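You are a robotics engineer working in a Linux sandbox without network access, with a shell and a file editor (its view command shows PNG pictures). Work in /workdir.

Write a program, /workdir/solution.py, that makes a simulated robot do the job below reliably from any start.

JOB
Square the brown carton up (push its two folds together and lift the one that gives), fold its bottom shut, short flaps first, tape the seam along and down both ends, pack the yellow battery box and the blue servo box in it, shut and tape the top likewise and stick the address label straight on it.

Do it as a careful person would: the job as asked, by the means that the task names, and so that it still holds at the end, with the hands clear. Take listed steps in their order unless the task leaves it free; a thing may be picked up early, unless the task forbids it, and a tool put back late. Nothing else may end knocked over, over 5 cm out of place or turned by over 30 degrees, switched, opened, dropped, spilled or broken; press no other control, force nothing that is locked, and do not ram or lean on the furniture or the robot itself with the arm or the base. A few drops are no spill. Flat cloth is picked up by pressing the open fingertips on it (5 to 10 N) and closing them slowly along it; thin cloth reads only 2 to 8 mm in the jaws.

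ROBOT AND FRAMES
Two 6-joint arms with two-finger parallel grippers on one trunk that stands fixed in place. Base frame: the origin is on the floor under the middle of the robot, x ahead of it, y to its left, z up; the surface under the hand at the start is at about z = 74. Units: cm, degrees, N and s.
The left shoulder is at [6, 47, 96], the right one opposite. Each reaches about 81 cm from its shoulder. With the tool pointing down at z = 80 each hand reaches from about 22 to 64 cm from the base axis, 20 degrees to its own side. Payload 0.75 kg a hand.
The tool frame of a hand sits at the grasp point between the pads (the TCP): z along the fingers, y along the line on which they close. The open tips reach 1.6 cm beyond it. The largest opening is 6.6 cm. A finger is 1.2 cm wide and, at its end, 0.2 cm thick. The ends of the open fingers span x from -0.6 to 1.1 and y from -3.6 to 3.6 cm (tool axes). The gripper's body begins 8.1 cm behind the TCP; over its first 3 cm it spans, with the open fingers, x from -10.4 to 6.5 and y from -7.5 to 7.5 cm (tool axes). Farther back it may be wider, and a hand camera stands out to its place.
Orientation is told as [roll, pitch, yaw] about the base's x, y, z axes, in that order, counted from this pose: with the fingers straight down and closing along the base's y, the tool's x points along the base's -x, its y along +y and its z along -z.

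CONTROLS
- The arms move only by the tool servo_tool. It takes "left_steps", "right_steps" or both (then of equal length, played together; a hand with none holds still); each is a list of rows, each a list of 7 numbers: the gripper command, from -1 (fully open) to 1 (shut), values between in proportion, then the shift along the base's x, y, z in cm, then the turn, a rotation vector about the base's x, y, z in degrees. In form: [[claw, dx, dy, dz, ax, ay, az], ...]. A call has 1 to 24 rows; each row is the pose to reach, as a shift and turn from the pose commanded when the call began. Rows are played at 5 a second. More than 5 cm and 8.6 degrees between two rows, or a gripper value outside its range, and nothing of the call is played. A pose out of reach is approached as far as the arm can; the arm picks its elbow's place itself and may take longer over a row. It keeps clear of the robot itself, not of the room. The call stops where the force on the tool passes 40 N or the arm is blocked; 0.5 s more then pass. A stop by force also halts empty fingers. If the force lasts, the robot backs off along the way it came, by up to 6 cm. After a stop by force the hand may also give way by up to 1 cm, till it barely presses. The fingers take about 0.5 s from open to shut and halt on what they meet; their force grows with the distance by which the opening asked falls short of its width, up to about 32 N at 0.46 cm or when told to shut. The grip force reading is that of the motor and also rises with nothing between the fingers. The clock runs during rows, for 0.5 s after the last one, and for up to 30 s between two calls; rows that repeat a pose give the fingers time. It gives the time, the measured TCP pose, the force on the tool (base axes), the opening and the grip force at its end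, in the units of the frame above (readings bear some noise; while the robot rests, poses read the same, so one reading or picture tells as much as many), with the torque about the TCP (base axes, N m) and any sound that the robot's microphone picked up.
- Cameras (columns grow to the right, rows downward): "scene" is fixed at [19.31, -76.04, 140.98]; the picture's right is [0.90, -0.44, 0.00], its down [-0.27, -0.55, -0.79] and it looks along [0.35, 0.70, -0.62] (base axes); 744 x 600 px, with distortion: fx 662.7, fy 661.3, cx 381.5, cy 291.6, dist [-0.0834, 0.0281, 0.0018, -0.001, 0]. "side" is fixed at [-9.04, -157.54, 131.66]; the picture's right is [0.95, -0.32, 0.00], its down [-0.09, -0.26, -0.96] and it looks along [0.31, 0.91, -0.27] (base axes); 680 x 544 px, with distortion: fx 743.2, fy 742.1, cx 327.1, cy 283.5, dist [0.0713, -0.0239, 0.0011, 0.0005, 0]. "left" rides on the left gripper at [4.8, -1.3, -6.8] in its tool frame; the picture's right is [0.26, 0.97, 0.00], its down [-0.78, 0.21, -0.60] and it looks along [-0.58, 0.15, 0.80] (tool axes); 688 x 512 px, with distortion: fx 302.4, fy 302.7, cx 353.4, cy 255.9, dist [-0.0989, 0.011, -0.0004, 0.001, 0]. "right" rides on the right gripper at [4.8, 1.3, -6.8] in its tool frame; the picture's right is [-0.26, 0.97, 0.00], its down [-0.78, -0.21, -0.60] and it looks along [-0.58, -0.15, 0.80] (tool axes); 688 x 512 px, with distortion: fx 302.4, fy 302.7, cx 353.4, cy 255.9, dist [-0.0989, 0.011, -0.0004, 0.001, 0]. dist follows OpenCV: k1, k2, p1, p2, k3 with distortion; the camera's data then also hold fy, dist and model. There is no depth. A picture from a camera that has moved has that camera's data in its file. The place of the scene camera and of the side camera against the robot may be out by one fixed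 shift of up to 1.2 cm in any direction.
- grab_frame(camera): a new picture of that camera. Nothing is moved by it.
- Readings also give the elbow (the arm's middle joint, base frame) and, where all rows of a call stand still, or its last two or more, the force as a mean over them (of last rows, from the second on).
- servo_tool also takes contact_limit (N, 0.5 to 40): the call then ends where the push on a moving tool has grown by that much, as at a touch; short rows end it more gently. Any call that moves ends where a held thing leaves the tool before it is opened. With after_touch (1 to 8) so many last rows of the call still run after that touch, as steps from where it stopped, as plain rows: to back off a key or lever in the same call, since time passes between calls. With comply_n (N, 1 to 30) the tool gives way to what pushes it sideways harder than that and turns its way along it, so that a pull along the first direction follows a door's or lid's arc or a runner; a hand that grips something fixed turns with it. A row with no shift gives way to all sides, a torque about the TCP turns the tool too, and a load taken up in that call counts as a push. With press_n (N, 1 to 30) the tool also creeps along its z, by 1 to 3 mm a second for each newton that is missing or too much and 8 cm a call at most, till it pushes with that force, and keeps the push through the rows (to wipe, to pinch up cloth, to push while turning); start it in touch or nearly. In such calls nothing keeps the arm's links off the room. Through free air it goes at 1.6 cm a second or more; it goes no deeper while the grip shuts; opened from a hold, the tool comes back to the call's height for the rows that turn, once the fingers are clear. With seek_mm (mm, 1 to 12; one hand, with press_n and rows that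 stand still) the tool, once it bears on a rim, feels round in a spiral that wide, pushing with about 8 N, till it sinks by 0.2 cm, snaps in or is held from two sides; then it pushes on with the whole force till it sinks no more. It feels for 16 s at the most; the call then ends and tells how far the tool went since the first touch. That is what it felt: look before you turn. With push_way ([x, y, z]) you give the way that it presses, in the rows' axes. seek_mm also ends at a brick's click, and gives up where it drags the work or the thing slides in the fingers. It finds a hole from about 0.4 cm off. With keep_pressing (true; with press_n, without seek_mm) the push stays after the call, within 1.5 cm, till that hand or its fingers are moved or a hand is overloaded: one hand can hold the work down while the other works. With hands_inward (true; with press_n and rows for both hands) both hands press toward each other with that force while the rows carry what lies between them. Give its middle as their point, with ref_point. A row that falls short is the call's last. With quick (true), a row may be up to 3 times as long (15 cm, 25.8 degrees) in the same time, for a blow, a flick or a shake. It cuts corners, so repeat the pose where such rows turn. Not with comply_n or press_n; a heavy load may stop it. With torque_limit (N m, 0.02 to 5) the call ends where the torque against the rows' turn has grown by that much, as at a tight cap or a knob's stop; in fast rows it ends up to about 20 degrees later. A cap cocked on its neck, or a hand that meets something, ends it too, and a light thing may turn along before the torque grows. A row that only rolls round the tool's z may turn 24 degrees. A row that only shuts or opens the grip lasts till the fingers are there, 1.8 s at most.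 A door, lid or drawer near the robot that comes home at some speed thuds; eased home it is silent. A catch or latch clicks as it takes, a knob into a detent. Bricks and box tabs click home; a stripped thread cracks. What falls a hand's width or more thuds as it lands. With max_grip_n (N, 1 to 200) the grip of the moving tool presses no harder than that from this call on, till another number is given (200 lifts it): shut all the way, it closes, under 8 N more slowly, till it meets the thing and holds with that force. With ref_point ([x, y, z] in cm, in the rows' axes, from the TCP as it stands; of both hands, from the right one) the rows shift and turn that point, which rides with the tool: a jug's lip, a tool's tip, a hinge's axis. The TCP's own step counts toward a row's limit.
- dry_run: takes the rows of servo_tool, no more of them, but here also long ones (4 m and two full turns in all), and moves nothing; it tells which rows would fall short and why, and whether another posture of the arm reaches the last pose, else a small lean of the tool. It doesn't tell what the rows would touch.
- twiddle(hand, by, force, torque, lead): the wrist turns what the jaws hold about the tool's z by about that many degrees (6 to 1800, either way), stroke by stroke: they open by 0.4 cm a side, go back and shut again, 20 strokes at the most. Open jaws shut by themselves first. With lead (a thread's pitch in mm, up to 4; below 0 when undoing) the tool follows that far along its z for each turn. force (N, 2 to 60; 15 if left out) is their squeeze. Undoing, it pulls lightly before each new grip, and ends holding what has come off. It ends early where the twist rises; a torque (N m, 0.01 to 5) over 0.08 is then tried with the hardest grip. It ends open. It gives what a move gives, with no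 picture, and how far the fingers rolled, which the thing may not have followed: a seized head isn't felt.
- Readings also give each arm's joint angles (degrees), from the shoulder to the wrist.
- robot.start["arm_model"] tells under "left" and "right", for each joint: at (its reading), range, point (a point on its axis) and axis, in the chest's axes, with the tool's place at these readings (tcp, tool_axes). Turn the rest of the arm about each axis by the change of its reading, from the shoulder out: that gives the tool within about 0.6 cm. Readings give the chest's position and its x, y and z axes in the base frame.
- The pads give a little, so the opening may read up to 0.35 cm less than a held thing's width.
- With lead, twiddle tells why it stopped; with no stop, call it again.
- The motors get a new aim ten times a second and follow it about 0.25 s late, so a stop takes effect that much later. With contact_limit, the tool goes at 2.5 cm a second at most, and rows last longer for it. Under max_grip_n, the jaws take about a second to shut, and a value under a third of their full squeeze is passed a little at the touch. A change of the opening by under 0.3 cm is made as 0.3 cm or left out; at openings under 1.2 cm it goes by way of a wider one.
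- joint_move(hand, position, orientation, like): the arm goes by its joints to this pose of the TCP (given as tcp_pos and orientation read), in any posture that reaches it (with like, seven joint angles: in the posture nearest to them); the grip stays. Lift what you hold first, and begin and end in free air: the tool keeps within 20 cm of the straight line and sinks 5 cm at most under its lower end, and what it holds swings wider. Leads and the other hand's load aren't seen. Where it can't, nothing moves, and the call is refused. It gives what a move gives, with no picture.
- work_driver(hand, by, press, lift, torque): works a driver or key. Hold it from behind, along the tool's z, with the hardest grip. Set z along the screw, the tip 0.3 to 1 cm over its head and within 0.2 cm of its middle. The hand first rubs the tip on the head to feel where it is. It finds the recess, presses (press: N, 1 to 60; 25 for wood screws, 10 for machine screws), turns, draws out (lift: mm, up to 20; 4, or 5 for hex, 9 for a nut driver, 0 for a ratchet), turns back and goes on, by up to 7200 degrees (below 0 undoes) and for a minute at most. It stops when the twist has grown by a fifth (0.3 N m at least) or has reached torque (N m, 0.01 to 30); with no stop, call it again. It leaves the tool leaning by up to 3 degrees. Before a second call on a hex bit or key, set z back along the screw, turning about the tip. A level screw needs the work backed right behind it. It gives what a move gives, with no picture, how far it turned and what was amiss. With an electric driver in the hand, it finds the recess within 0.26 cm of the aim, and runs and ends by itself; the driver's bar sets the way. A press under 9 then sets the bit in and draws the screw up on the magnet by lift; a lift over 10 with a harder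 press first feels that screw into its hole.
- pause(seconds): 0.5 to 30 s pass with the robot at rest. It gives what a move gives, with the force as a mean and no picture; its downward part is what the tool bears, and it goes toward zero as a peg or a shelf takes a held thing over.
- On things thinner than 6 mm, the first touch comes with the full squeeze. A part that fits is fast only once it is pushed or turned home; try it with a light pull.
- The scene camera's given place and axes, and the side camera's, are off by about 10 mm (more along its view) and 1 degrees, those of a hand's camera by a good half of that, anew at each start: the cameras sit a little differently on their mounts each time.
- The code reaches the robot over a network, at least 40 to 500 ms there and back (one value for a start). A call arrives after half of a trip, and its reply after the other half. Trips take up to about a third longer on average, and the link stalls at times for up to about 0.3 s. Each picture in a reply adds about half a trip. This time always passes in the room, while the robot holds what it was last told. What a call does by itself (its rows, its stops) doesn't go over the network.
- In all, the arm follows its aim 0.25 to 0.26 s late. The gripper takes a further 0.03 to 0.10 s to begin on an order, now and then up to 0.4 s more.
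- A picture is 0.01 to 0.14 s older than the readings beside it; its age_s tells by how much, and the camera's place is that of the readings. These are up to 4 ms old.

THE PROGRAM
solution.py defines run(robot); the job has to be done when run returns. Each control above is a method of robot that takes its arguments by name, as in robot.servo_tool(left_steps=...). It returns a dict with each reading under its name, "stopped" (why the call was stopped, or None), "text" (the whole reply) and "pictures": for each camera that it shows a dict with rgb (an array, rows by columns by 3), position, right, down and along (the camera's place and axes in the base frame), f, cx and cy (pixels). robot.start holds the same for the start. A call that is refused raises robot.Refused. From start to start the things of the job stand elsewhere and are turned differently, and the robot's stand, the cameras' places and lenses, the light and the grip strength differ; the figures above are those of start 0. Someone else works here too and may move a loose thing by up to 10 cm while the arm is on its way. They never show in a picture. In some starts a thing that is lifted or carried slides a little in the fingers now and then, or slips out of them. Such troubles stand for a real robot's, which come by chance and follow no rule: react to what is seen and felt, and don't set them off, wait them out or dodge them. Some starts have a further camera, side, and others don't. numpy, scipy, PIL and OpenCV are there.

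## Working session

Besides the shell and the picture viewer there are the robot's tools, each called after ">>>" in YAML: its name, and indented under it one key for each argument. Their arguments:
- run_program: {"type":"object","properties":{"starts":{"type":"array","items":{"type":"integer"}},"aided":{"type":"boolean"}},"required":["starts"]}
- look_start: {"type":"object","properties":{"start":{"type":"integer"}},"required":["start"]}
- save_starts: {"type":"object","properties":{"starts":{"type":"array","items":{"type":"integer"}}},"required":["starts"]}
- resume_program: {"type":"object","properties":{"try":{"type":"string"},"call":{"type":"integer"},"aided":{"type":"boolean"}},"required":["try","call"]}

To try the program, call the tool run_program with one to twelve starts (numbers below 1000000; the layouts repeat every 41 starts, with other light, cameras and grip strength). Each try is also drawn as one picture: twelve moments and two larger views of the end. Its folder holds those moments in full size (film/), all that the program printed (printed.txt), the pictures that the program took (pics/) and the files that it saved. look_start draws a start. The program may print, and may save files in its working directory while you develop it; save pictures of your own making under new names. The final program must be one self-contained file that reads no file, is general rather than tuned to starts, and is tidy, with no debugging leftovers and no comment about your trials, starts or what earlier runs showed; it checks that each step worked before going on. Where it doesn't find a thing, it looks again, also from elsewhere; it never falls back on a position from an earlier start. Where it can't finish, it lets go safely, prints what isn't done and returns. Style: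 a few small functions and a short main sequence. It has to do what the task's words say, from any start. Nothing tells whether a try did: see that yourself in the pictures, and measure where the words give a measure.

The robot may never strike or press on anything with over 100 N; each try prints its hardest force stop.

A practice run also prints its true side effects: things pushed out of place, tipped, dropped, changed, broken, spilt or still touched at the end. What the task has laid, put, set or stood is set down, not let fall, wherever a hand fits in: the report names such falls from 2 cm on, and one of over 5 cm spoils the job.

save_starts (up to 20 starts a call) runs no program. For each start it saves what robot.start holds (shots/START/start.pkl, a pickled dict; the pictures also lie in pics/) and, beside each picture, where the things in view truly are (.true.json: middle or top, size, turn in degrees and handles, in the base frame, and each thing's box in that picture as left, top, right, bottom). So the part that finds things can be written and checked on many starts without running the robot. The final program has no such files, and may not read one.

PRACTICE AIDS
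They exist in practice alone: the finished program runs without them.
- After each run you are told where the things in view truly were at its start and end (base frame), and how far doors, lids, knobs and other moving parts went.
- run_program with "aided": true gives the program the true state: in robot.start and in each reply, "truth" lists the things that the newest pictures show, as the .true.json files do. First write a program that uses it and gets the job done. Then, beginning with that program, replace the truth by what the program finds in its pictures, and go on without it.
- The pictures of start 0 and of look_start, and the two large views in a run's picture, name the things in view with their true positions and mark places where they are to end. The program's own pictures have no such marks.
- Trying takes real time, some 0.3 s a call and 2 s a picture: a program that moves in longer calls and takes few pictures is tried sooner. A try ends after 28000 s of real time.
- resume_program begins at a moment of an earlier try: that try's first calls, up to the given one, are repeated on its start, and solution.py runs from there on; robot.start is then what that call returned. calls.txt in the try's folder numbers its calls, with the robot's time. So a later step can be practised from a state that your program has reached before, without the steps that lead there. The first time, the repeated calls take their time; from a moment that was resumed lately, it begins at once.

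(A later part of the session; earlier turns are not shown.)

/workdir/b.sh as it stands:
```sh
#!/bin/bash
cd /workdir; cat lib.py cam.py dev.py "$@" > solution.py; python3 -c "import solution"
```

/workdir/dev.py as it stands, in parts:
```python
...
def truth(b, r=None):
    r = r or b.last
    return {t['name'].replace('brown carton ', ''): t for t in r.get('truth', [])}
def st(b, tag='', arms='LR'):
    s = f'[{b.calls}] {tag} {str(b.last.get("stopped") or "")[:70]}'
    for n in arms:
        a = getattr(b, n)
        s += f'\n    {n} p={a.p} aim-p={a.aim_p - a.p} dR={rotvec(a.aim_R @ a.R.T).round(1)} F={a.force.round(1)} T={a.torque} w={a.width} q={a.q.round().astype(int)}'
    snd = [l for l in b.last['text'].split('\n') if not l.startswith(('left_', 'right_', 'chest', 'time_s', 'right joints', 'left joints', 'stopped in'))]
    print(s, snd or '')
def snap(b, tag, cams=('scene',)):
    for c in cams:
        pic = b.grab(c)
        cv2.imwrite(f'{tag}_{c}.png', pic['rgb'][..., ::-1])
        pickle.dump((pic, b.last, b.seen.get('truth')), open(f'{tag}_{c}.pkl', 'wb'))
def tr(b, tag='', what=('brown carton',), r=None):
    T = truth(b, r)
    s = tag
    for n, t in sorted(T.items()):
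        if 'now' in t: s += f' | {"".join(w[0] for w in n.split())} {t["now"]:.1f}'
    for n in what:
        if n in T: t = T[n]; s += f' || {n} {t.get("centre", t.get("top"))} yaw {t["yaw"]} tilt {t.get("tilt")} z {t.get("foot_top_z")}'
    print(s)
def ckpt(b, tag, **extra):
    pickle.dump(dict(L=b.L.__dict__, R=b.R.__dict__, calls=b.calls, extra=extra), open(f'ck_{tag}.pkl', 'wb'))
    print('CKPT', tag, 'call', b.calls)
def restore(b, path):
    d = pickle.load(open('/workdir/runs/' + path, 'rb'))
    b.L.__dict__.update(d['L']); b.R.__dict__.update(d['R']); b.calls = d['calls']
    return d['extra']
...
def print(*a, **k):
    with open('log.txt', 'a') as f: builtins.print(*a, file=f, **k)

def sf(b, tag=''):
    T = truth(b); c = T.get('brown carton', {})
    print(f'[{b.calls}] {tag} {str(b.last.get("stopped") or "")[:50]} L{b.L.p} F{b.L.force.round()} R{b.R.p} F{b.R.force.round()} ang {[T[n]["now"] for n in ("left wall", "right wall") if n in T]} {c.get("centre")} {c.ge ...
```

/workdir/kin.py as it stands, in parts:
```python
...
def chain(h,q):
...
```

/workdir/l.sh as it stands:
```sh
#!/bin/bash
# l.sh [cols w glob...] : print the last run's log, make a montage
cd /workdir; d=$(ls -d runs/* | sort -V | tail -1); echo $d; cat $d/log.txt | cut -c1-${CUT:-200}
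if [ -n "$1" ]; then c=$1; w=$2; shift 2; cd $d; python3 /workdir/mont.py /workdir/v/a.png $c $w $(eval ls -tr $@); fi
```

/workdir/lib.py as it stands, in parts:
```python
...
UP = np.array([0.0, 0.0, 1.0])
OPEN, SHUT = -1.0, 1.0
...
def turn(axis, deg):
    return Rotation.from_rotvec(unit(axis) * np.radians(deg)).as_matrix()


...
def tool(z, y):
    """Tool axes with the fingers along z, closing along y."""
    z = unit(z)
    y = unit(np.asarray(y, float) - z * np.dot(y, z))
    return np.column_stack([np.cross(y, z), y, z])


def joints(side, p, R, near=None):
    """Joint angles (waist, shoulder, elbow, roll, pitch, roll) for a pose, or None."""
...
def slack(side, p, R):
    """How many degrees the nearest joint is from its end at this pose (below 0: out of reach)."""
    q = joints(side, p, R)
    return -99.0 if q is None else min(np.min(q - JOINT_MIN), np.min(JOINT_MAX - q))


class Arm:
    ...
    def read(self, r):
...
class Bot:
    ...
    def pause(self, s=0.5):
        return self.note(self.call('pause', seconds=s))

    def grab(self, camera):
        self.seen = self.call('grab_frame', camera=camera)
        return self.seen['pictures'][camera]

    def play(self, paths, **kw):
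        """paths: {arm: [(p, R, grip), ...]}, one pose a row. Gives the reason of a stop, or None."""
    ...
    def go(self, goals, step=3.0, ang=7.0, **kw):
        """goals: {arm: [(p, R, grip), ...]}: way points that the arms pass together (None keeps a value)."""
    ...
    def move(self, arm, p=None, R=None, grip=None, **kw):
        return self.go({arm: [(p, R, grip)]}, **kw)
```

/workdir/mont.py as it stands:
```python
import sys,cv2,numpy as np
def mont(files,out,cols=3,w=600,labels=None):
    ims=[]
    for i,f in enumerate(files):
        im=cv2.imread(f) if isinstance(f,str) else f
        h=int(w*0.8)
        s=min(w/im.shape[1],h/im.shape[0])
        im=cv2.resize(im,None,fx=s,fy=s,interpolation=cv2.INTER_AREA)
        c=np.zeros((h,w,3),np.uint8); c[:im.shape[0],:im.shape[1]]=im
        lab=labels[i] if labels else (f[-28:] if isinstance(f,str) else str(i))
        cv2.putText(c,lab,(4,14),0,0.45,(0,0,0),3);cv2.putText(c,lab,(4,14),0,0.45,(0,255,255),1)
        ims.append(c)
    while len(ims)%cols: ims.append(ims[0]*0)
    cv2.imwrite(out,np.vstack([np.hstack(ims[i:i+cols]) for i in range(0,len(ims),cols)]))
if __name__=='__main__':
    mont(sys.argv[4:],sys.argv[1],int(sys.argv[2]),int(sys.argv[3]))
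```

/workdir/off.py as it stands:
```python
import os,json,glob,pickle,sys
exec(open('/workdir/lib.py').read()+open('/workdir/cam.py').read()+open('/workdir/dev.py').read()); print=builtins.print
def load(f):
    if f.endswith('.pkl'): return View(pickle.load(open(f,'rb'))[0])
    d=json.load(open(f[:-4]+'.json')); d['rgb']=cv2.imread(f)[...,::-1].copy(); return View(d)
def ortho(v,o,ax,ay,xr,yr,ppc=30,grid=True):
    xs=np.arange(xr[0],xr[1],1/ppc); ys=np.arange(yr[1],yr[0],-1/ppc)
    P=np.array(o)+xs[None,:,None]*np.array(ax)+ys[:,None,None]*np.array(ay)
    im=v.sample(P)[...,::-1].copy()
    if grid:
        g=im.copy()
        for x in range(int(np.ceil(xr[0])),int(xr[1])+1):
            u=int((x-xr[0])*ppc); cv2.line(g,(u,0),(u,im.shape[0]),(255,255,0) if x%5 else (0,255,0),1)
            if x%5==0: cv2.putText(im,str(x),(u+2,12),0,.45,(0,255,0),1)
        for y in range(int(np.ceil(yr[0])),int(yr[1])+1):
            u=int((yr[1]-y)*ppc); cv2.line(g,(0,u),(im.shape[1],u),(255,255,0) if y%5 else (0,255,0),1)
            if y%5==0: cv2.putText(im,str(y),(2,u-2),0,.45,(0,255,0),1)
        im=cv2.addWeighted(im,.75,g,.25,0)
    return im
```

```bash
cd /workdir
cat > e.py <<'E'
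def run(robot):
    b = Bot(robot); L, R = b.L, b.R
    x = restore(b, '018_start13/ck_b.pkl'); c, u = x['c'], x['u']; h = np.cross(UP, u)
    b.move(R, R.p + 2 * u + 0.5 * UP); sf(b, 'right off')
    b.move(L, L.p - 1.0 * u + 4 * UP); sf(b, 'left off')
    for k in range(3): b.pause(4); sf(b)
    def frame():
        T = truth(b); c = np.array(T['brown carton']['centre']); c[2] = 74
        u = turn(UP, T['brown carton']['yaw'])[:, 0]; h = np.cross(UP, u)
        return c, u, h
    c, u, h = frame()
    def P(a, d, z): return c + a * u + d * h + z * UP
    def pose(tip, Rm): return tip - 1.6 * Rm[:, 2], Rm
    lam = np.tan(np.radians(15))
    RL = tool(-UP + lam * u, -u); RR = tool(-UP - lam * u, -u)
    b.go({L: [(*pose(P(-11.5, 0, 8), RL), SHUT), pose(P(-11.5, 0, 2), RL)], R: [(*pose(P(25.5, 0, 8), RR), SHUT), pose(P(25.5, 0, 2), RR)]})
    for a in (L, R):
        b.move(a, a.aim_p - 4.5 * UP, step=0.4, contact_limit=5)
    st(b, 'touch')
    ckpt(b, 'a', c=c, u=u)
    b.go({L: [(L.p + 1.3 * u + 0.2 * UP, None)], R: [(R.p - 1.3 * u, None)]}, step=0.5); sf(b)
    for n, up in ((8, 0), (15, 0), (22, 0), (22, 1), (28, 0), (28, 1), (28, 1)):
        why = b.play({L: [(L.aim_p, RL, SHUT)] * 14, R: [(R.aim_p + up * UP * min(1, k / 8), RR, SHUT) for k in range(1, 15)]}, press_n=n, hands_inward=True, keep_pressing=True); sf(b, f'{n} {up}')
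        if n == 8: print(b.last['text'])
        if why or truth(b)['right wall']['now'] > 8: break
    snap(b, 'b', ['scene'])
E
./b.sh e.py
```

```text
(no output)
```

>>> resume_program:
  try: "018_start13"
  call: 27
  aided: true

```text
start 13: the program ran to its end; ended at 93 s after 13 calls; force stops 1, the hardest at 40 N; side effects: none; picture: runs/019_start13/film.png
truly, at the start (base frame, cm): brown carton middle [37.1, 2.3, 74.2], turned -90.0 degrees; yellow battery box middle [39.3, 23.6, 75.7], turned -106.0 degrees; brown carton inside top [33.2, 2.3, 81.3], turned -90.0 degrees; blue servo box middle [30.3, 22.1, 75.4], turned 24.0 degrees; address label middle [51.9, 19.0, 81.5], turned -102.0 degrees; brown carton back bottom flap middle [29.0, -11.7, 75.1], turned to 0.0 degrees (shut 90.0, open 0.0); brown carton back wall middle [37.1, -11.7, 75.1], turned to 178.0 degrees (shut 90.0, open 0.0); brown carton right bottom flap middle [29.4, -14.7, 74.4], turned to -0.0 degrees (shut 90.0, open 0.0); brown carton front bottom flap middle [29.0, 2.3, 74.2], turned to 0.0 degrees (shut 90.0, open 0.0); brown carton left bottom flap middle [29.4, 5.3, 74.8], turned to 0.0 degrees (shut 90.0, open 0.0); brown carton right wall middle [37.2, -14.8, 74.4], turned to 2.0 degrees (shut 90.0, open 0.0); brown carton left wall middle [37.1, 5.3, 74.8], turned to 2.0 degrees (shut 90.0, open 0.0); brown carton back top flap middle [45.3, -11.7, 75.1], turned to 0.0 degrees (shut 90.0, open 0.0); brown carton right top flap middle [44.9, -14.7, 74.4], turned to -0.0 degrees (shut 90.0, open 0.0); brown carton front top flap middle [45.3, 2.3, 74.2], turned to 0.0 degrees (shut 90.0, open 0.0); brown carton left top flap middle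 [44.9, 5.3, 74.8], turned to 0.0 degrees (shut 90.0, open 0.0)
truly, at the end (base frame, cm): brown carton middle [37.6, 5.1, 74.2], turned -88.0 degrees; yellow battery box middle [39.3, 23.6, 75.7], turned -106.0 degrees; brown carton inside top [33.6, 4.9, 81.3], turned -88.0 degrees; blue servo box middle [30.3, 22.1, 75.4], turned 24.0 degrees; address label middle [52.3, 20.3, 81.5], turned -108.0 degrees; brown carton left wall middle [37.5, 8.1, 74.8], turned to 2.0 degrees (shut 90.0, open 0.0); brown carton right wall middle [38.1, -12.0, 74.4], turned to 2.0 degrees (shut 90.0, open 0.0); brown carton front top flap middle [45.7, 5.3, 74.2], turned to 0.5 degrees (shut 90.0, open 0.0); brown carton front bottom flap middle [29.5, 4.8, 74.2], turned to 0.1 degrees (shut 90.0, open 0.0); brown carton left top flap middle [45.2, 8.3, 74.8], turned to -0.1 degrees (shut 90.0, open 0.0); brown carton left bottom flap middle [29.8, 7.8, 74.8], turned to 0.3 degrees (shut 90.0, open 0.0); brown carton back wall middle [38.0, -8.9, 75.1], turned to 178.0 degrees (shut 90.0, open 0.0); brown carton right top flap middle [45.8, -11.7, 74.4], turned to 0.2 degrees (shut 90.0, open 0.0); brown carton right bottom flap middle [30.3, -12.2, 74.4], turned to 0.1 degrees (shut 90.0, open 0.0); brown carton back top flap middle [46.1, -8.7, 75.1], turned to 0.0 degrees (shut 90.0, open 0.0); brown carton back bottom flap middle [29.9, -9.2, 75.0], turned to 0.2 degrees (shut 90.0, open 0.0)
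truly, parts that move: brown carton back bottom flap turns from 90 (shut) to 0 (open) degrees: 0 at the start, 0 to 0.5 on the way, 0.2 at the end; brown carton back wall turns from 90 (shut) to 0 (open) degrees: 178 at the start, 175.2 to 178 on the way, 178 at the end; brown carton right bottom flap turns from 90 (shut) to 0 (open) degrees: -0 at the start, -0.1 to 0.1 on the way, 0.1 at the end; brown carton front bottom flap turns from 90 (shut) to 0 (open) degrees: 0 at the start, 0 to 0.1 on the way, 0.1 at the end; brown carton left bottom flap turns from 90 (shut) to 0 (open) degrees: 0 at the start, 0 to 0.5 on the way, 0.3 at the end; brown carton right wall turns from 90 (shut) to 0 (open) degrees: 2 at the start, 2 to 4.8 on the way, 2 at the end; brown carton left wall turns from 90 (shut) to 0 (open) degrees: 2 at the start, 2 to 4.8 on the way, 2 at the end; brown carton back top flap turns from 90 (shut) to 0 (open) degrees: 0 at the start, 0 to 0 on the way, 0 at the end
```

```bash
cd /workdir; CUT=600 ./l.sh | grep -v '^left_\|^right_\|^chest'; tail -3 runs/019*/printed.txt; head -5 runs/018*/calls.txt | cut -c1-200; wc -l runs/018*/calls.txt
```

```text
runs/019_start13
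[28] right off  L[29.37 -5.11 79.91] F[ 1. -1. -2.] R[ 35.57 -25.28  75.76] F[ 6.  6. -2.] ang [2.0, 2.0] [37.4, 1.2, 74.2] -89.0 tilt 0
[29] left off  L[29.27 -5.46 81.78] F[-1.  2. -5.] R[ 35.58 -25.44  75.77] F[ 5.  4. -3.] ang [2.0, 2.0] [37.4, 1.2, 74.2] -89.0 tilt 0
[30]   L[29.32 -5.63 82.05] F[ 0. -0. -4.] R[ 35.56 -25.55  75.8 ] F[ 4.  3. -3.] ang [2.0, 2.0] [37.4, 1.2, 74.2] -89.0 tilt 0
[31]   L[29.32 -5.72 82.28] F[ 1. -1. -4.] R[ 35.54 -25.59  75.83] F[ 3.  2. -3.] ang [2.0, 2.0] [37.4, 1.2, 74.2] -89.0 tilt 0
[32]   L[29.31 -5.8  82.45] F[ 1. -2. -3.] R[ 35.55 -25.6   75.87] F[ 2.  2. -3.] ang [2.0, 2.0] [37.4, 1.2, 74.2] -89.0 tilt 0
[35] touch stopped in row 10 (right hand): the force on the tool changed by as mu
    L p=[37.37 10.81 76.86] aim-p=[ 0.03 -0.05 -0.02] dR=[-0.2 -0.1  0.2] F=[-2.6  1.5  0.8] T=[-0.17 -0.14  0.06] w=0.0 q=[45 36 99 19 36 31]
    R p=[ 38.12 -24.34  75.74] aim-p=[0. 0. 0.] dR=[0. 0. 0.] F=[-0.1  0.5  4.4] T=[ 0.08 -0.12 -0.05] w=0.0 q=[ 28  28 117  28  31   3] 
CKPT a call 35
[36]   L[37.4   9.7  77.47] F[-6.  6.  2.] R[ 37.79 -23.33  75.9 ] F[-5. -4.  3.] ang [2.0, 2.0] [37.5, 1.3, 74.2] -89.0 tilt 0
[37] 8 0  L[37.6   6.22 77.25] F[-6.  7.  2.] R[ 37.99 -20.9   76.  ] F[ -8. -11.   6.] ang [2.0, 2.0] [37.6, 3.6, 74.2] -89.0 tilt 0
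time_s: 87.0
left joints allow a turn about the tool's z of: [210.0, -130.0]
right joints allow a turn about the tool's z of: [160.0, -190.0]
[38] 15 0  L[37.96  3.94 77.42] F[-7. 11.  6.] R[ 38.25 -20.41  75.82] F[-12. -26.  12.] ang [2.0, 2.0] [37.6, 4.1, 74.4] -88.0 tilt 1
[39] 22 0 stopped in row 5 (right hand): the force on the to L[38.22  2.47 77.51] F[-7. 14.  9.] R[ 38.37 -20.08  75.87] F[-10. -28.  12.] ang [2.0, 2.0] [37.6, 5.1, 74.2] -88.0 tilt 0
1 3.8 s servo_tool
2 5.1 s servo_tool
3 7.0 s pause
4 8.3 s servo_tool
5 10.2 s pause
27 runs/018_start13/calls.txt
```

```bash
cd /workdir; cat kin.py | head -40; cat > e.py <<'E'
def run(robot):
    b = Bot(robot); L, R = b.L, b.R
    rng = np.random.default_rng(0); D = []
    for k in range(14):
        base = {}
        for a, s in ((L, 1), (R, -1)):
            while True:
                p = np.array([rng.uniform(28, 45), s * rng.uniform(14, 35), rng.uniform(92, 102)])
                Rm = turn(UP, rng.uniform(-40, 40)) @ tool([rng.uniform(-.2, .5), -s * rng.uniform(-.1, .7), -1], [0, 1, 0])
                if slack(a.side, p, Rm) > 12: break
            base[a] = (p, Rm)
        for j in range(5):
            g = {a: [(p + rng.normal(size=3) * 1.2, turn(rng.normal(size=3), 3) @ Rm)] for a, (p, Rm) in base.items()}
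            b.go(g)
            for a in (L, R): D.append(dict(a.__dict__, kind='move'))
            if j == 4:
                b.pause(2)
                for a in (L, R): D.append(dict(a.__dict__, kind='pause'))
    pickle.dump(D, open('D.pkl', 'wb'))
    print(b.last['text'])
    print(robot.dry_run(left_steps=[[0, 1, 0, 0, 0, 0, 0]])['text'])
    print(robot.dry_run(left_steps=[[0, 100, 0, 0, 0, 0, 0]])['text'])
E
./b.sh e.py
```

```text
import numpy as np, pickle
from scipy.spatial.transform import Rotation as Ro
AM=pickle.load(open('/workdir/shots/0/start.pkl','rb'))['arm_model']
def chain(h,q):
    m=AM[h]; R=np.eye(3); t=np.zeros(3); P=[];A=[]
    for i in range(7):
        a=np.array(m['axis'][i]); p=np.array(m['point'][i])
        P.append(R@p+t+[0,0,96]);A.append(R@a)
        if np.linalg.norm(a)<.1: continue
        Ri=Ro.from_rotvec(a/np.linalg.norm(a)*np.radians(q[i]-m['at'][i])).as_matrix()
        t=t+R@(p-Ri@p); R=R@Ri
    return R@m['tcp']+t+[0,0,96], R@np.array(m['tool_axes']).T,P,A
if __name__=='__main__':
    np.set_printoptions(precision=2,suppress=True)
    for h in ('left','right'):
      for q in ([0]*7,[0,0,0,90,0,0,0]):
        p,R,P,A=chain(h,q); print(h,q,p);print(R);print(np.hstack([P,A]))
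```

>>> run_program:
  starts: [13,27]

```text
start 13: the program ran to its end; ended at 145 s after 86 calls; force stops 0; side effects: none; picture: runs/020_start13/film.png
truly, at the start (base frame, cm): brown carton middle [37.1, 2.3, 74.2], turned -90.0 degrees; yellow battery box middle [39.3, 23.6, 75.7], turned -106.0 degrees; brown carton inside top [33.2, 2.3, 81.3], turned -90.0 degrees; blue servo box middle [30.3, 22.1, 75.4], turned 24.0 degrees; address label middle [51.9, 19.0, 81.5], turned -102.0 degrees; brown carton back bottom flap middle [29.0, -11.7, 75.1], turned to 0.0 degrees (shut 90.0, open 0.0); brown carton back wall middle [37.1, -11.7, 75.1], turned to 178.0 degrees (shut 90.0, open 0.0); brown carton right bottom flap middle [29.4, -14.7, 74.4], turned to -0.0 degrees (shut 90.0, open 0.0); brown carton front bottom flap middle [29.0, 2.3, 74.2], turned to 0.0 degrees (shut 90.0, open 0.0); brown carton left bottom flap middle [29.4, 5.3, 74.8], turned to 0.0 degrees (shut 90.0, open 0.0); brown carton right wall middle [37.2, -14.8, 74.4], turned to 2.0 degrees (shut 90.0, open 0.0); brown carton left wall middle [37.1, 5.3, 74.8], turned to 2.0 degrees (shut 90.0, open 0.0); brown carton back top flap middle [45.3, -11.7, 75.1], turned to 0.0 degrees (shut 90.0, open 0.0); brown carton right top flap middle [44.9, -14.7, 74.4], turned to -0.0 degrees (shut 90.0, open 0.0); brown carton front top flap middle [45.3, 2.3, 74.2], turned to 0.0 degrees (shut 90.0, open 0.0); brown carton left top flap middle [44.9, 5.3, 74.8], turned to 0.0 degrees (shut 90.0, open 0.0)
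truly, at the end (base frame, cm): brown carton middle [37.1, 2.3, 74.2], turned -90.0 degrees; yellow battery box middle [39.3, 23.6, 75.7], turned -106.0 degrees; brown carton inside top [33.2, 2.3, 81.3], turned -90.0 degrees; blue servo box middle [30.3, 22.1, 75.4], turned 24.0 degrees; address label middle [51.9, 19.0, 81.5], turned -102.0 degrees; brown carton back wall middle [37.1, -11.7, 75.1], turned to 178.0 degrees (shut 90.0, open 0.0); brown carton right wall middle [37.2, -14.8, 74.4], turned to 2.0 degrees (shut 90.0, open 0.0); brown carton back top flap middle [45.3, -11.7, 75.1], turned to 0.0 degrees (shut 90.0, open 0.0); brown carton right top flap middle [44.9, -14.7, 74.4], turned to -0.0 degrees (shut 90.0, open 0.0); brown carton back bottom flap middle [29.0, -11.7, 75.1], turned to 0.0 degrees (shut 90.0, open 0.0); brown carton right bottom flap middle [29.4, -14.7, 74.4], turned to -0.0 degrees (shut 90.0, open 0.0); red tape gun middle [42.9, -31.5, 76.9], turned -1.0 degrees; brown carton front top flap middle [45.3, 2.3, 74.2], turned to 0.0 degrees (shut 90.0, open 0.0); brown carton left wall middle [37.1, 5.3, 74.8], turned to 2.0 degrees (shut 90.0, open 0.0); brown carton front bottom flap middle [29.0, 2.3, 74.2], turned to 0.0 degrees (shut 90.0, open 0.0); brown carton left top flap middle [44.9, 5.3, 74.8], turned to 0.0 degrees (shut 90.0, open 0.0)
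truly, parts that move: brown carton back bottom flap turns from 90 (shut) to 0 (open) degrees: 0 at the start, 0 to 0 on the way, 0 at the end; brown carton back wall turns from 90 (shut) to 0 (open) degrees: 178 at the start, 178 to 178 on the way, 178 at the end; brown carton right bottom flap turns from 90 (shut) to 0 (open) degrees: -0 at the start, -0 to -0 on the way, -0 at the end; brown carton front bottom flap turns from 90 (shut) to 0 (open) degrees: 0 at the start, 0 to 0 on the way, 0 at the end; brown carton left bottom flap turns from 90 (shut) to 0 (open) degrees: 0 at the start, 0 to 0 on the way, 0 at the end; brown carton right wall turns from 90 (shut) to 0 (open) degrees: 2 at the start, 2 to 2 on the way, 2 at the end; brown carton left wall turns from 90 (shut) to 0 (open) degrees: 2 at the start, 2 to 2 on the way, 2 at the end; brown carton back top flap turns from 90 (shut) to 0 (open) degrees: 0 at the start, 0 to 0 on the way, 0 at the end

start 27: the program ran to its end; ended at 121 s after 86 calls; force stops 0; side effects: none; picture: runs/020_start27/film.png
truly, at the start (base frame, cm): brown carton middle [43.0, -13.5, 74.2], turned -90.0 degrees; yellow battery box middle [44.4, 4.4, 75.7], turned -138.0 degrees; brown carton inside top [39.0, -13.5, 81.3], turned -90.0 degrees; blue servo box middle [31.7, 4.0, 75.4], turned 152.0 degrees; address label middle [58.0, 8.0, 81.5], turned -90.0 degrees; brown carton left bottom flap middle [35.3, -10.5, 74.8], turned to 0.0 degrees (shut 90.0, open 0.0); brown carton left wall middle [43.0, -10.5, 74.8], turned to 2.0 degrees (shut 90.0, open 0.0); brown carton front bottom flap middle [34.9, -13.5, 74.2], turned to 0.0 degrees (shut 90.0, open 0.0); label feeder middle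 [60.6, 8.0, 77.7], turned -90.0 degrees; brown carton back bottom flap middle [34.9, -27.5, 75.1], turned to 0.0 degrees (shut 90.0, open 0.0); brown carton left top flap middle [50.7, -10.5, 74.8], turned to 0.0 degrees (shut 90.0, open 0.0); brown carton right bottom flap middle [35.3, -30.5, 74.4], turned to -0.0 degrees (shut 90.0, open 0.0); brown carton front top flap middle [51.1, -13.5, 74.2], turned to 0.0 degrees (shut 90.0, open 0.0); brown carton back wall middle [43.0, -27.5, 75.1], turned to 178.0 degrees (shut 90.0, open 0.0); brown carton right wall middle [43.0, -30.5, 74.4], turned to 2.0 degrees (shut 90.0, open 0.0); brown carton back top flap middle [51.1, -27.5, 75.1], turned to 0.0 degrees (shut 90.0, open 0.0)
truly, at the end (base frame, cm): brown carton middle [43.0, -13.5, 74.2], turned -90.0 degrees; yellow battery box middle [44.4, 4.4, 75.7], turned -138.0 degrees; brown carton inside top [39.0, -13.5, 81.3], turned -90.0 degrees; blue servo box middle [31.7, 4.0, 75.4], turned 152.0 degrees; address label middle [58.0, 8.0, 81.5], turned -90.0 degrees; brown carton left bottom flap middle [35.3, -10.5, 74.8], turned to 0.0 degrees (shut 90.0, open 0.0); brown carton left wall middle [43.0, -10.5, 74.8], turned to 2.0 degrees (shut 90.0, open 0.0); brown carton front bottom flap middle [34.9, -13.5, 74.2], turned to 0.0 degrees (shut 90.0, open 0.0); brown carton back wall middle [43.0, -27.5, 75.1], turned to 178.0 degrees (shut 90.0, open 0.0); brown carton back bottom flap middle [34.9, -27.5, 75.1], turned to 0.0 degrees (shut 90.0, open 0.0); brown carton left top flap middle [50.7, -10.5, 74.8], turned to 0.0 degrees (shut 90.0, open 0.0); brown carton front top flap middle [51.1, -13.5, 74.2], turned to 0.0 degrees (shut 90.0, open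 0.0); brown carton right bottom flap middle [35.3, -30.5, 74.4], turned to -0.0 degrees (shut 90.0, open 0.0); brown carton right wall middle [43.0, -30.5, 74.4], turned to 2.0 degrees (shut 90.0, open 0.0); brown carton back top flap middle [51.1, -27.5, 75.1], turned to 0.0 degrees (shut 90.0, open 0.0); brown carton right top flap middle [50.7, -30.5, 74.4], turned to -0.0 degrees (shut 90.0, open 0.0)
truly, parts that move: brown carton left bottom flap turns from 90 (shut) to 0 (open) degrees: 0 at the start, 0 to 0 on the way, 0 at the end; brown carton left wall turns from 90 (shut) to 0 (open) degrees: 2 at the start, 2 to 2 on the way, 2 at the end; brown carton front bottom flap turns from 90 (shut) to 0 (open) degrees: 0 at the start, 0 to 0 on the way, 0 at the end; brown carton back bottom flap turns from 90 (shut) to 0 (open) degrees: 0 at the start, 0 to 0 on the way, 0 at the end; brown carton left top flap turns from 90 (shut) to 0 (open) degrees: 0 at the start, 0 to 0 on the way, 0 at the end; brown carton right bottom flap turns from 90 (shut) to 0 (open) degrees: -0 at the start, -0 to -0 on the way, -0 at the end; brown carton front top flap turns from 90 (shut) to 0 (open) degrees: 0 at the start, 0 to 0 on the way, 0 at the end; brown carton back wall turns from 90 (shut) to 0 (open) degrees: 178 at the start, 178 to 178 on the way, 178 at the end
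```

```bash
cd /workdir; cat runs/020_start13/log.txt | cut -c1-300 | tail -32; cat > fit.py <<'E'
from off import *
from kin import chain
for run in ('020_start13','020_start27'):
  D=pickle.load(open(f'runs/{run}/D.pkl','rb'))
  for side in ('left','right'):
    for kind in ('move','pause'):
      X=[];Y=[]
      for d in D:
        if d['side']!=side or d['kind']!=kind: continue
        q=joints(side,d['p'],d['R'],d['q']); qa=joints(side,d['aim_p'],d['aim_R'],d['q'])
        p,R,P,A=chain(side,np.insert(q,2,0)); P=np.delete(P,2,0);A=np.delete(A,2,0)
        tau=-(np.cross(A,p-P)@d['force']/100+A@d['torque'])
        X.append(qa-q);Y.append(tau)
      X=np.array(X);Y=np.array(Y)
      fit=[np.polyfit(X[:,i],Y[:,i],1) for i in range(6)]
      print(run,side,kind,'K Nm/deg',np.array([f[0] for f in fit]).round(3).tolist(),'off',np.array([f[1] for f in fit]),'res',np.array([np.std(Y[:,i]-np.polyval(fit[i],X[:,i])) for i in range(6)]))
      print('    dq 10%',np.percentile(X,10,0),'90%',np.percentile(X,90,0))
E
python3 fit.py
```

```text
time_s: 144.1
left_tcp_pos: [26.54, 36.64, 96.93]
left_orientation: [-26.4, -12.1, 18.7]
left_force: [-4.3, 1.3, -1.0]
left_mean force: [-4.78, 1.36, -1.51]
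left_ft_torque: [0.01, 0.13, -0.07]
left_width: 6.6
left_grasp_force: 0.1
left_joint angles: [12.5, -39.0, 0.0, 145.7, 21.3, 51.2, 18.2]
left_elbow: [-7.91, 50.11, 123.1]
right_tcp_pos: [38.87, -16.32, 99.41]
right_orientation: [24.9, -23.2, -27.5]
right_force: [-0.5, 0.2, 3.8]
right_mean force: [-0.07, 0.52, 3.16]
right_ft_torque: [-0.15, 0.13, -0.06]
right_width: 6.6
right_grasp_force: 0.0
right_joint angles: [49.5, 1.0, 0.0, 108.1, -21.9, 42.5, 84.2]
right_elbow: [10.21, -42.11, 125.89]
chest position: [0.0, -0.0, 96.0]
chest axes: [[1.0, 0.0, 0.0], [0.0, 1.0, 0.0], [0.0, 0.0, 1.0]]
every row is in reach
left hand would fall short: row 1 (row 1: the arm is stretched; short by 56.8 cm and 0.0 degrees; no clear posture reaches the last pose from here)
020_start13 left move K Nm/deg [0.52, -0.131, 2.854, -0.054, -1.194, -0.009] off [ 0.13 -0.26  1.25  0.05  0.06  0.  ] res [0.52 0.66 1.17 0.23 1.25 0.03]
    dq 10% [-0.75 -1.15 -1.3  -0.21 -0.74 -1.9 ] 90% [ 0.3   1.29  0.48  1.51  0.54 -0.1 ]
020_start13 left pause K Nm/deg [0.715, -0.069, 3.511, -0.026, -0.926, 0.002] off [ 0.16 -0.46  1.36  0.01  0.16  0.01] res [0.34 0.49 1.5  0.19 1.18 0.02]
    dq 10% [-0.74 -0.88 -1.03 -0.21 -0.49 -1.75] 90% [ 0.21  0.94  0.06  1.44  0.4  -0.3 ]
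020_start13 right move K Nm/deg [0.125, -0.139, 2.818, 0.005, -0.922, -0.009] off [-0.04 -0.37  0.08  0.03 -0.55  0.  ] res [0.46 0.61 1.05 0.22 1.17 0.03]
    dq 10% [-0.24 -1.1  -0.96 -1.65 -1.37 -0.46] 90% [0.86 1.23 0.96 0.31 0.25 1.47]
020_start13 right pause K Nm/deg [0.001, 0.015, 3.279, 0.041, -0.551, -0.037] off [-0.02 -0.25  0.29  0.03 -0.37  0.02] res [0.36 0.54 1.17 0.19 1.11 0.03]
    dq 10% [-0.06 -1.04 -0.82 -1.49 -1.2  -0.37] 90% [0.79 1.38 0.5  0.17 0.19 1.29]
020_start27 left move K Nm/deg [0.557, -0.107, 3.038, -0.092, -0.645, -0.011] off [-0.11 -0.23  0.08 -0.02 -0.17  0.01] res [0.46 0.53 1.13 0.22 1.15 0.03]
    dq 10% [-0.27 -1.05 -0.72 -1.13 -1.09 -0.23] 90% [0.8  1.18 0.72 0.14 0.16 0.76]
020_start27 left pause K Nm/deg [0.631, -0.03, 3.144, -0.051, -0.286, -0.01] off [-0.19 -0.39  0.05 -0.02  0.08 -0.  ] res [0.34 0.47 1.64 0.18 1.11 0.03]
    dq 10% [-0.25 -0.93 -0.41 -0.99 -1.24 -0.58] 90% [ 0.73  0.79  0.36 -0.04  0.19  0.71]
020_start27 right move K Nm/deg [0.404, 0.012, 2.843, -0.045, -0.891, -0.009] off [-0.12 -0.38  1.02 -0.   -0.25  0.  ] res [0.45 0.51 1.02 0.18 1.13 0.03]
    dq 10% [-0.17 -1.27 -1.15 -1.41 -0.96 -0.5 ] 90% [0.86 1.15 0.47 0.32 0.44 1.14]
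020_start27 right pause K Nm/deg [-0.063, 0.169, 2.68, 0.041, -0.495, -0.035] off [ 0.04 -0.24  0.68  0.02 -0.23  0.  ] res [0.36 0.48 1.24 0.16 1.06 0.02]
    dq 10% [-0.09 -1.19 -0.9  -1.31 -0.91 -0.2 ] 90% [0.66 1.21 0.4  0.14 0.33 0.94]
```

```bash
cd /workdir; python3 - <<'E'
s=open('lib.py').read()
s=s.replace("""                if why:
                    a.aim_p""","""                if why or 'press_n' in kw or 'comply_n' in kw:
                    a.aim_p""")
open('lib.py','w').write(s)
E
cat > e.py <<'E'
def run(robot):
    b = Bot(robot); L, R = b.L, b.R
    x = restore(b, '016_start13/ck_a.pkl'); c, u = x['c'], x['u']; h = np.cross(UP, u)
    b.go({L: [(L.p + 6 * UP, None)], R: [(R.p + 1 * u + 3 * UP, None)]})
    def P(a, d, z): return c + a * u + d * h + z * UP
    def pose(tip, Rm): return tip - 1.6 * Rm[:, 2], Rm
    lam = np.tan(np.radians(15))
    RL = tool(-UP + lam * u, -u); RR = tool(-UP - lam * u, -u)
    b.go({L: [(*pose(P(-11.5, 0, 8), RL), SHUT), pose(P(-11.5, 0, 2), RL)], R: [(*pose(P(25.5, 0, 8), RR), SHUT), pose(P(25.5, 0, 2), RR)]})
    for a in (L, R):
        b.move(a, a.aim_p - 4.5 * UP, step=0.4, contact_limit=5)
    st(b, 'touch')
    ckpt(b, 'a', c=c, u=u)
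    b.go({L: [(L.p + 1.3 * u - 0.1 * UP, None)], R: [(R.p - 1.3 * u, None)]}, step=0.5); sf(b)
    for n, up in ((8, 0), (15, 0), (15, 1), (20, 1), (20, 1), (25, 1), (25, 1)):
        why = b.play({L: [(L.aim_p, RL, SHUT)] * 14, R: [(R.aim_p + up * UP * min(1, k / 8), RR, SHUT) for k in range(1, 15)]}, press_n=n, hands_inward=True, keep_pressing=True); sf(b, f'{n} {up}')
        if why or truth(b)['right wall']['now'] > 8: break
    snap(b, 'b', ['scene'])
E
./b.sh e.py
```

```text
(no output)
```

>>> resume_program:
  try: "016_start13"
  call: 15
  aided: true

```text
start 13: the program ran to its end; ended at 63 s after 12 calls; force stops 1, the hardest at 40 N; side effects: parcel is still touched; parcel left is still touched; picture: runs/021_start13/film.png
truly, at the start (base frame, cm): brown carton middle [37.1, 2.3, 74.2], turned -90.0 degrees; yellow battery box middle [39.3, 23.6, 75.7], turned -106.0 degrees; brown carton inside top [33.2, 2.3, 81.3], turned -90.0 degrees; blue servo box middle [30.3, 22.1, 75.4], turned 24.0 degrees; address label middle [51.9, 19.0, 81.5], turned -102.0 degrees; brown carton back bottom flap middle [29.0, -11.7, 75.1], turned to 0.0 degrees (shut 90.0, open 0.0); brown carton back wall middle [37.1, -11.7, 75.1], turned to 178.0 degrees (shut 90.0, open 0.0); brown carton right bottom flap middle [29.4, -14.7, 74.4], turned to -0.0 degrees (shut 90.0, open 0.0); brown carton front bottom flap middle [29.0, 2.3, 74.2], turned to 0.0 degrees (shut 90.0, open 0.0); brown carton left bottom flap middle [29.4, 5.3, 74.8], turned to 0.0 degrees (shut 90.0, open 0.0); brown carton right wall middle [37.2, -14.8, 74.4], turned to 2.0 degrees (shut 90.0, open 0.0); brown carton left wall middle [37.1, 5.3, 74.8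], turned to 2.0 degrees (shut 90.0, open 0.0); brown carton back top flap middle [45.3, -11.7, 75.1], turned to 0.0 degrees (shut 90.0, open 0.0); brown carton right top flap middle [44.9, -14.7, 74.4], turned to -0.0 degrees (shut 90.0, open 0.0); brown carton front top flap middle [45.3, 2.3, 74.2], turned to 0.0 degrees (shut 90.0, open 0.0); brown carton left top flap middle [44.9, 5.3, 74.8], turned to 0.0 degrees (shut 90.0, open 0.0)
truly, at the end (base frame, cm): brown carton middle [37.9, 2.0, 74.2], turned -91.0 degrees; yellow battery box middle [39.3, 23.6, 75.7], turned -106.0 degrees; brown carton inside top [33.9, 2.1, 81.3], turned -91.0 degrees; blue servo box middle [30.3, 22.1, 75.4], turned 24.0 degrees; address label middle [51.9, 19.0, 81.5], turned -102.0 degrees; brown carton left wall middle [37.9, 5.0, 74.8], turned to 2.0 degrees (shut 90.0, open 0.0); brown carton right wall middle [37.4, -15.0, 74.4], turned to 2.0 degrees (shut 90.0, open 0.0); brown carton back wall middle [37.5, -12.0, 75.1], turned to 178.0 degrees (shut 90.0, open 0.0); brown carton left bottom flap middle [30.2, 5.2, 74.8], turned to 0.3 degrees (shut 90.0, open 0.0); brown carton right top flap middle [45.2, -15.2, 74.4], turned to -0.0 degrees (shut 90.0, open 0.0); brown carton left top flap middle [45.7, 4.8, 74.8], turned to 0.0 degrees (shut 90.0, open 0.0); brown carton right bottom flap middle [29.7, -14.8, 74.4], turned to -0.0 degrees (shut 90.0, open 0.0); brown carton front bottom flap middle [29.7, 2.2, 74.2], turned to 0.0 degrees (shut 90.0, open 0.0); brown carton back top flap middle [45.6, -12.2, 75.1], turned to 0.0 degrees (shut 90.0, open 0.0); brown carton front top flap middle [46.0, 1.8, 74.2], turned to 0.0 degrees (shut 90.0, open 0.0); brown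 carton back bottom flap middle [29.4, -11.8, 75.1], turned to 0.0 degrees (shut 90.0, open 0.0)
truly, parts that move: brown carton back bottom flap turns from 90 (shut) to 0 (open) degrees: 0 at the start, 0 to 0 on the way, 0 at the end; brown carton back wall turns from 90 (shut) to 0 (open) degrees: 178 at the start, 178 to 178 on the way, 178 at the end; brown carton right bottom flap turns from 90 (shut) to 0 (open) degrees: -0 at the start, -0 to -0 on the way, -0 at the end; brown carton front bottom flap turns from 90 (shut) to 0 (open) degrees: 0 at the start, 0 to 0 on the way, 0 at the end; brown carton left bottom flap turns from 90 (shut) to 0 (open) degrees: 0 at the start, 0 to 0.4 on the way, 0.3 at the end; brown carton right wall turns from 90 (shut) to 0 (open) degrees: 2 at the start, 2 to 2 on the way, 2 at the end; brown carton left wall turns from 90 (shut) to 0 (open) degrees: 2 at the start, 2 to 2 on the way, 2 at the end; brown carton back top flap turns from 90 (shut) to 0 (open) degrees: 0 at the start, 0 to 0 on the way, 0 at the end
```

```bash
cd /workdir; ./l.sh
```

```text
runs/021_start13
[19] touch stopped in row 10 (right hand): the force on the tool changed by as mu
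    L p=[37.3  13.77 76.09] aim-p=[ 0.    0.   -0.01] dR=[-0.1  0.   0.1] F=[-1.1  0.5  0.1] T=[-0.07 -0.03  0.06] w=0.0 q=[ 42  34 104  22  33  24]
    R p=[ 37.51 -23.42  75.75] aim-p=[0. 0. 0.] dR=[0. 0. 0.] F=[ 2.3 -0.2  3.3] T=[0.03 0.01 0.03] w=0.0 q=[ 30  28 117  28  30   6] 
CKPT a call 19
[20]   L[37.35 12.64 76.35] F[-6.  7.  2.] R[ 37.35 -22.4   75.99] F[-6. -5.  4.] ang [2.0, 2.0] [37.1, 2.2, 74.2] -90.0 tilt 0
[21] 8 0  L[37.57 12.54 76.37] F[-6. 13.  9.] R[ 37.36 -22.36  75.98] F[ -9. -14.  11.] ang [2.0, 2.0] [37.3, 2.2, 74.2] -90.0 tilt 0
[22] 15 0  L[37.7  12.52 76.34] F[-9. 22. 13.] R[ 37.47 -22.35  75.99] F[ -9. -20.  14.] ang [2.0, 2.0] [37.4, 2.2, 74.2] -91.0 tilt 0
[23] 15 1  L[37.93 12.48 76.33] F[-10.  25.  14.] R[ 37.6  -22.44  75.99] F[ -1. -17.   1.] ang [2.0, 2.0] [37.7, 2.1, 74.2] -91.0 tilt 0
[24] 20 1  L[38.1  12.34 76.36] F[-11.  30.  17.] R[ 37.39 -22.49  76.07] F[ -0. -22.  -4.] ang [2.0, 2.0] [37.7, 2.0, 74.2] -91.0 tilt 0
[25] 20 1  L[38.24 12.34 76.34] F[-8. 30. 18.] R[ 37.49 -22.48  76.48] F[  3. -25.  -6.] ang [2.0, 2.0] [37.8, 2.0, 74.3] -91.0 tilt 1
[26] 25 1 stopped in row 3 (left hand): the force on the too L[38.29 12.37 76.35] F[-2.  1.  2.] R[ 37.49 -22.52  76.51] F[-2. -1. -1.] ang [2.0, 2.0] [37.8, 2.0, 74.2] -91.0 tilt 0
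```

```bash
cd /workdir; cat > e.py <<'E'
def run(robot):
    b = Bot(robot); L, R = b.L, b.R
    x = restore(b, '016_start13/ck_a.pkl'); c, u = x['c'], x['u']; h = np.cross(UP, u)
    b.go({L: [(L.p + 6 * UP, None)], R: [(R.p + 1 * u + 5 * UP, None)]})
    def P(a, d, z): return c + a * u + d * h + z * UP
    def pose(tip, Rm): return tip - 1.6 * Rm[:, 2], Rm
    RL = tool(-UP + 0.4 * u, -u); RR = tool(-UP - 0.45 * u, h)
    b.go({L: [(*pose(P(7.5, -13.2, 8), RL), SHUT), pose(P(7.5, -13.2, 2), RL)], R: [(*pose(P(17, 0, 8), RR), OPEN), pose(P(17, 0, 3), RR)]})
    for a in (L, R):
        b.move(a, a.aim_p - 4.5 * UP, step=0.4, contact_limit=5)
    st(b, 'touch'); zt = L.p[2]
    b.play({R: [(R.aim_p, RR, OPEN)] * 10}, press_n=12, push_way=[0, 0, -1], keep_pressing=True); sf(b, 'hold')
    ckpt(b, 'a', c=c, u=u, zt=zt)
    b.move(L, L.aim_p + 1.0 * h + 0.3 * UP); sf(b)
    b.grab('left')
    for k, up in enumerate((0, 1, 1, 1)):
        b.play({L: [(L.aim_p + up * UP * min(1, k / 8), RL, SHUT) for k in range(1, 11)]}, press_n=5, push_way=list(h), keep_pressing=True); sf(b); tr(b, what=())
    snap(b, 'a', ['left', 'side'])
    ckpt(b, 'b', c=c, u=u, zt=zt)
E
./b.sh e.py
```

```text
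(no output)
```

>>> resume_program:
  try: "016_start13"
  call: 15
  aided: true

```text
start 13: the program ran to its end; ended at 56 s after 13 calls; force stops 0; side effects: parcel back is still touched; picture: runs/022_start13/film.png
truly, at the start (base frame, cm): brown carton middle [37.1, 2.3, 74.2], turned -90.0 degrees; yellow battery box middle [39.3, 23.6, 75.7], turned -106.0 degrees; brown carton inside top [33.2, 2.3, 81.3], turned -90.0 degrees; blue servo box middle [30.3, 22.1, 75.4], turned 24.0 degrees; address label middle [51.9, 19.0, 81.5], turned -102.0 degrees; brown carton back bottom flap middle [29.0, -11.7, 75.1], turned to 0.0 degrees (shut 90.0, open 0.0); brown carton back wall middle [37.1, -11.7, 75.1], turned to 178.0 degrees (shut 90.0, open 0.0); brown carton right bottom flap middle [29.4, -14.7, 74.4], turned to -0.0 degrees (shut 90.0, open 0.0); brown carton front bottom flap middle [29.0, 2.3, 74.2], turned to 0.0 degrees (shut 90.0, open 0.0); brown carton left bottom flap middle [29.4, 5.3, 74.8], turned to 0.0 degrees (shut 90.0, open 0.0); brown carton right wall middle [37.2, -14.8, 74.4], turned to 2.0 degrees (shut 90.0, open 0.0); brown carton left wall middle [37.1, 5.3, 74.8], turned to 2.0 degrees (shut 90.0, open 0.0); brown carton back top flap middle [45.3, -11.7, 75.1], turned to 0.0 degrees (shut 90.0, open 0.0); brown carton right top flap middle [44.9, -14.7, 74.4], turned to -0.0 degrees (shut 90.0, open 0.0); brown carton front top flap middle [45.3, 2.3, 74.2], turned to 0.0 degrees (shut 90.0, open 0.0); brown carton left top flap middle [44.9, 5.3, 74.8], turned to 0.0 degrees (shut 90.0, open 0.0)
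truly, at the end (base frame, cm): brown carton middle [39.1, 2.5, 74.5], turned -94.0 degrees; yellow battery box middle [39.3, 23.6, 75.7], turned -106.0 degrees; brown carton inside top [35.1, 2.5, 81.7], turned -94.0 degrees; blue servo box middle [30.3, 22.1, 75.4], turned 24.0 degrees; address label middle [51.9, 19.0, 81.5], turned -102.0 degrees; brown carton right wall middle [38.0, -14.5, 74.2], turned to 2.0 degrees (shut 90.0, open 0.0); brown carton back wall middle [38.2, -11.5, 74.9], turned to 178.0 degrees (shut 90.0, open 0.0); brown carton right top flap middle [45.8, -15.0, 74.2], turned to 0.0 degrees (shut 90.0, open 0.0); brown carton back bottom flap middle [30.1, -11.0, 75.0], turned to -1.3 degrees (shut 90.0, open 0.0); brown carton right bottom flap middle [30.3, -14.0, 74.2], turned to 0.0 degrees (shut 90.0, open 0.0); brown carton back top flap middle [46.3, -12.0, 74.9], turned to 0.0 degrees (shut 90.0, open 0.0); brown carton front bottom flap middle [31.0, 3.0, 74.5], turned to -0.0 degrees (shut 90.0, open 0.0); brown carton left bottom flap middle [31.5, 5.9, 75.2], turned to 0.4 degrees (shut 90.0, open 0.0); brown carton left wall middle [39.3, 5.5, 75.3], turned to 2.0 degrees (shut 90.0, open 0.0); brown carton front top flap middle [47.2, 2.0, 74.5], turned to 0.0 degrees (shut 90.0, open 0.0); brown carton left top flap middle [47.0, 5.0, 75.3], turned to 0.0 degrees (shut 90.0, open 0.0)
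truly, parts that move: brown carton back bottom flap turns from 90 (shut) to 0 (open) degrees: 0 at the start, -1.5 to 0.5 on the way, -1.3 at the end; brown carton back wall turns from 90 (shut) to 0 (open) degrees: 178 at the start, 178 to 178 on the way, 178 at the end; brown carton right bottom flap turns from 90 (shut) to 0 (open) degrees: -0 at the start, -0 to -0 on the way, 0 at the end; brown carton front bottom flap turns from 90 (shut) to 0 (open) degrees: 0 at the start, 0 to 0 on the way, -0 at the end; brown carton left bottom flap turns from 90 (shut) to 0 (open) degrees: 0 at the start, 0 to 0.4 on the way, 0.4 at the end; brown carton right wall turns from 90 (shut) to 0 (open) degrees: 2 at the start, 2 to 2 on the way, 2 at the end; brown carton left wall turns from 90 (shut) to 0 (open) degrees: 2 at the start, 2 to 2 on the way, 2 at the end; brown carton back top flap turns from 90 (shut) to 0 (open) degrees: 0 at the start, 0 to 0 on the way, 0 at the end
```

```bash
cd /workdir; ./l.sh 2 600 'a_*.png'
```

```text
runs/022_start13
[19] touch stopped in row 10 (right hand): the force on the tool changed by as mu
    L p=[24.11 -4.51 76.57] aim-p=[ 0.05 -0.16  0.04] dR=[-0.4 -0.2  0.2] F=[0.5 0.  1.1] T=[ 0.07  0.15 -0.01] w=0.0 q=[68 42 87 16 31 56]
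    R p=[ 37.44 -15.04  76.77] aim-p=[0. 0. 0.] dR=[0. 0. 0.] F=[-0.1  0.7  2.3] T=[ 0.1  -0.43 -0.09] w=6.6 q=[ 37  31 111  44  28  90] 
[20] hold  L[24.12 -4.51 76.58] F[ 1. -1.  0.] R[ 37.6  -14.9   76.74] F[-7. -6. 15.] ang [2.0, 2.0] [37.2, 2.3, 74.5] -90.0 tilt 2
CKPT a call 20
[21]   L[24.88 -4.35 76.81] F[-3.  7.  1.] R[ 37.61 -14.89  76.75] F[-6. -6. 14.] ang [2.0, 2.0] [37.2, 2.3, 74.5] -90.0 tilt 2
[23]   L[25.67 -4.66 77.23] F[-8. 11.  3.] R[ 37.71 -14.87  76.75] F[-5. -5. 14.] ang [2.0, 2.0] [37.3, 2.3, 74.5] -90.0 tilt 2
 | bbf 0.5 | btf 0.0 | bw 178.0 | fbf -0.0 | ftf 0.0 | lbf 0.4 | ltf 0.0 | lw 2.0 | rbf -0.0 | rtf 0.0 | rw 2.0
[24]   L[26.04 -4.41 77.34] F[-9. 10. -0.] R[ 37.9  -14.9   76.72] F[-4. -5. 14.] ang [2.0, 2.0] [37.8, 2.4, 74.5] -91.0 tilt 2
 | bbf -0.4 | btf 0.0 | bw 178.0 | fbf -0.0 | ftf 0.0 | lbf 0.4 | ltf 0.0 | lw 2.0 | rbf -0.0 | rtf 0.0 | rw 2.0
[25]   L[26.89 -4.38 77.64] F[-10.   8.  -2.] R[ 38.26 -14.91  76.73] F[ 0. -5. 14.] ang [2.0, 2.0] [38.9, 2.5, 74.5] -93.0 tilt 2
 | bbf -1.5 | btf 0.0 | bw 178.0 | fbf -0.0 | ftf 0.0 | lbf 0.4 | ltf 0.0 | lw 2.0 | rbf 0.0 | rtf 0.0 | rw 2.0
[26]   L[31.27 -4.46 79.7 ] F[-4.  6. -0.] R[ 38.29 -14.9   76.72] F[-1. -5. 15.] ang [2.0, 2.0] [39.1, 2.5, 74.5] -94.0 tilt 2
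 | bbf -1.3 | btf 0.0 | bw 178.0 | fbf -0.0 | ftf 0.0 | lbf 0.4 | ltf 0.0 | lw 2.0 | rbf 0.0 | rtf 0.0 | rw 2.0
CKPT b call 28
```

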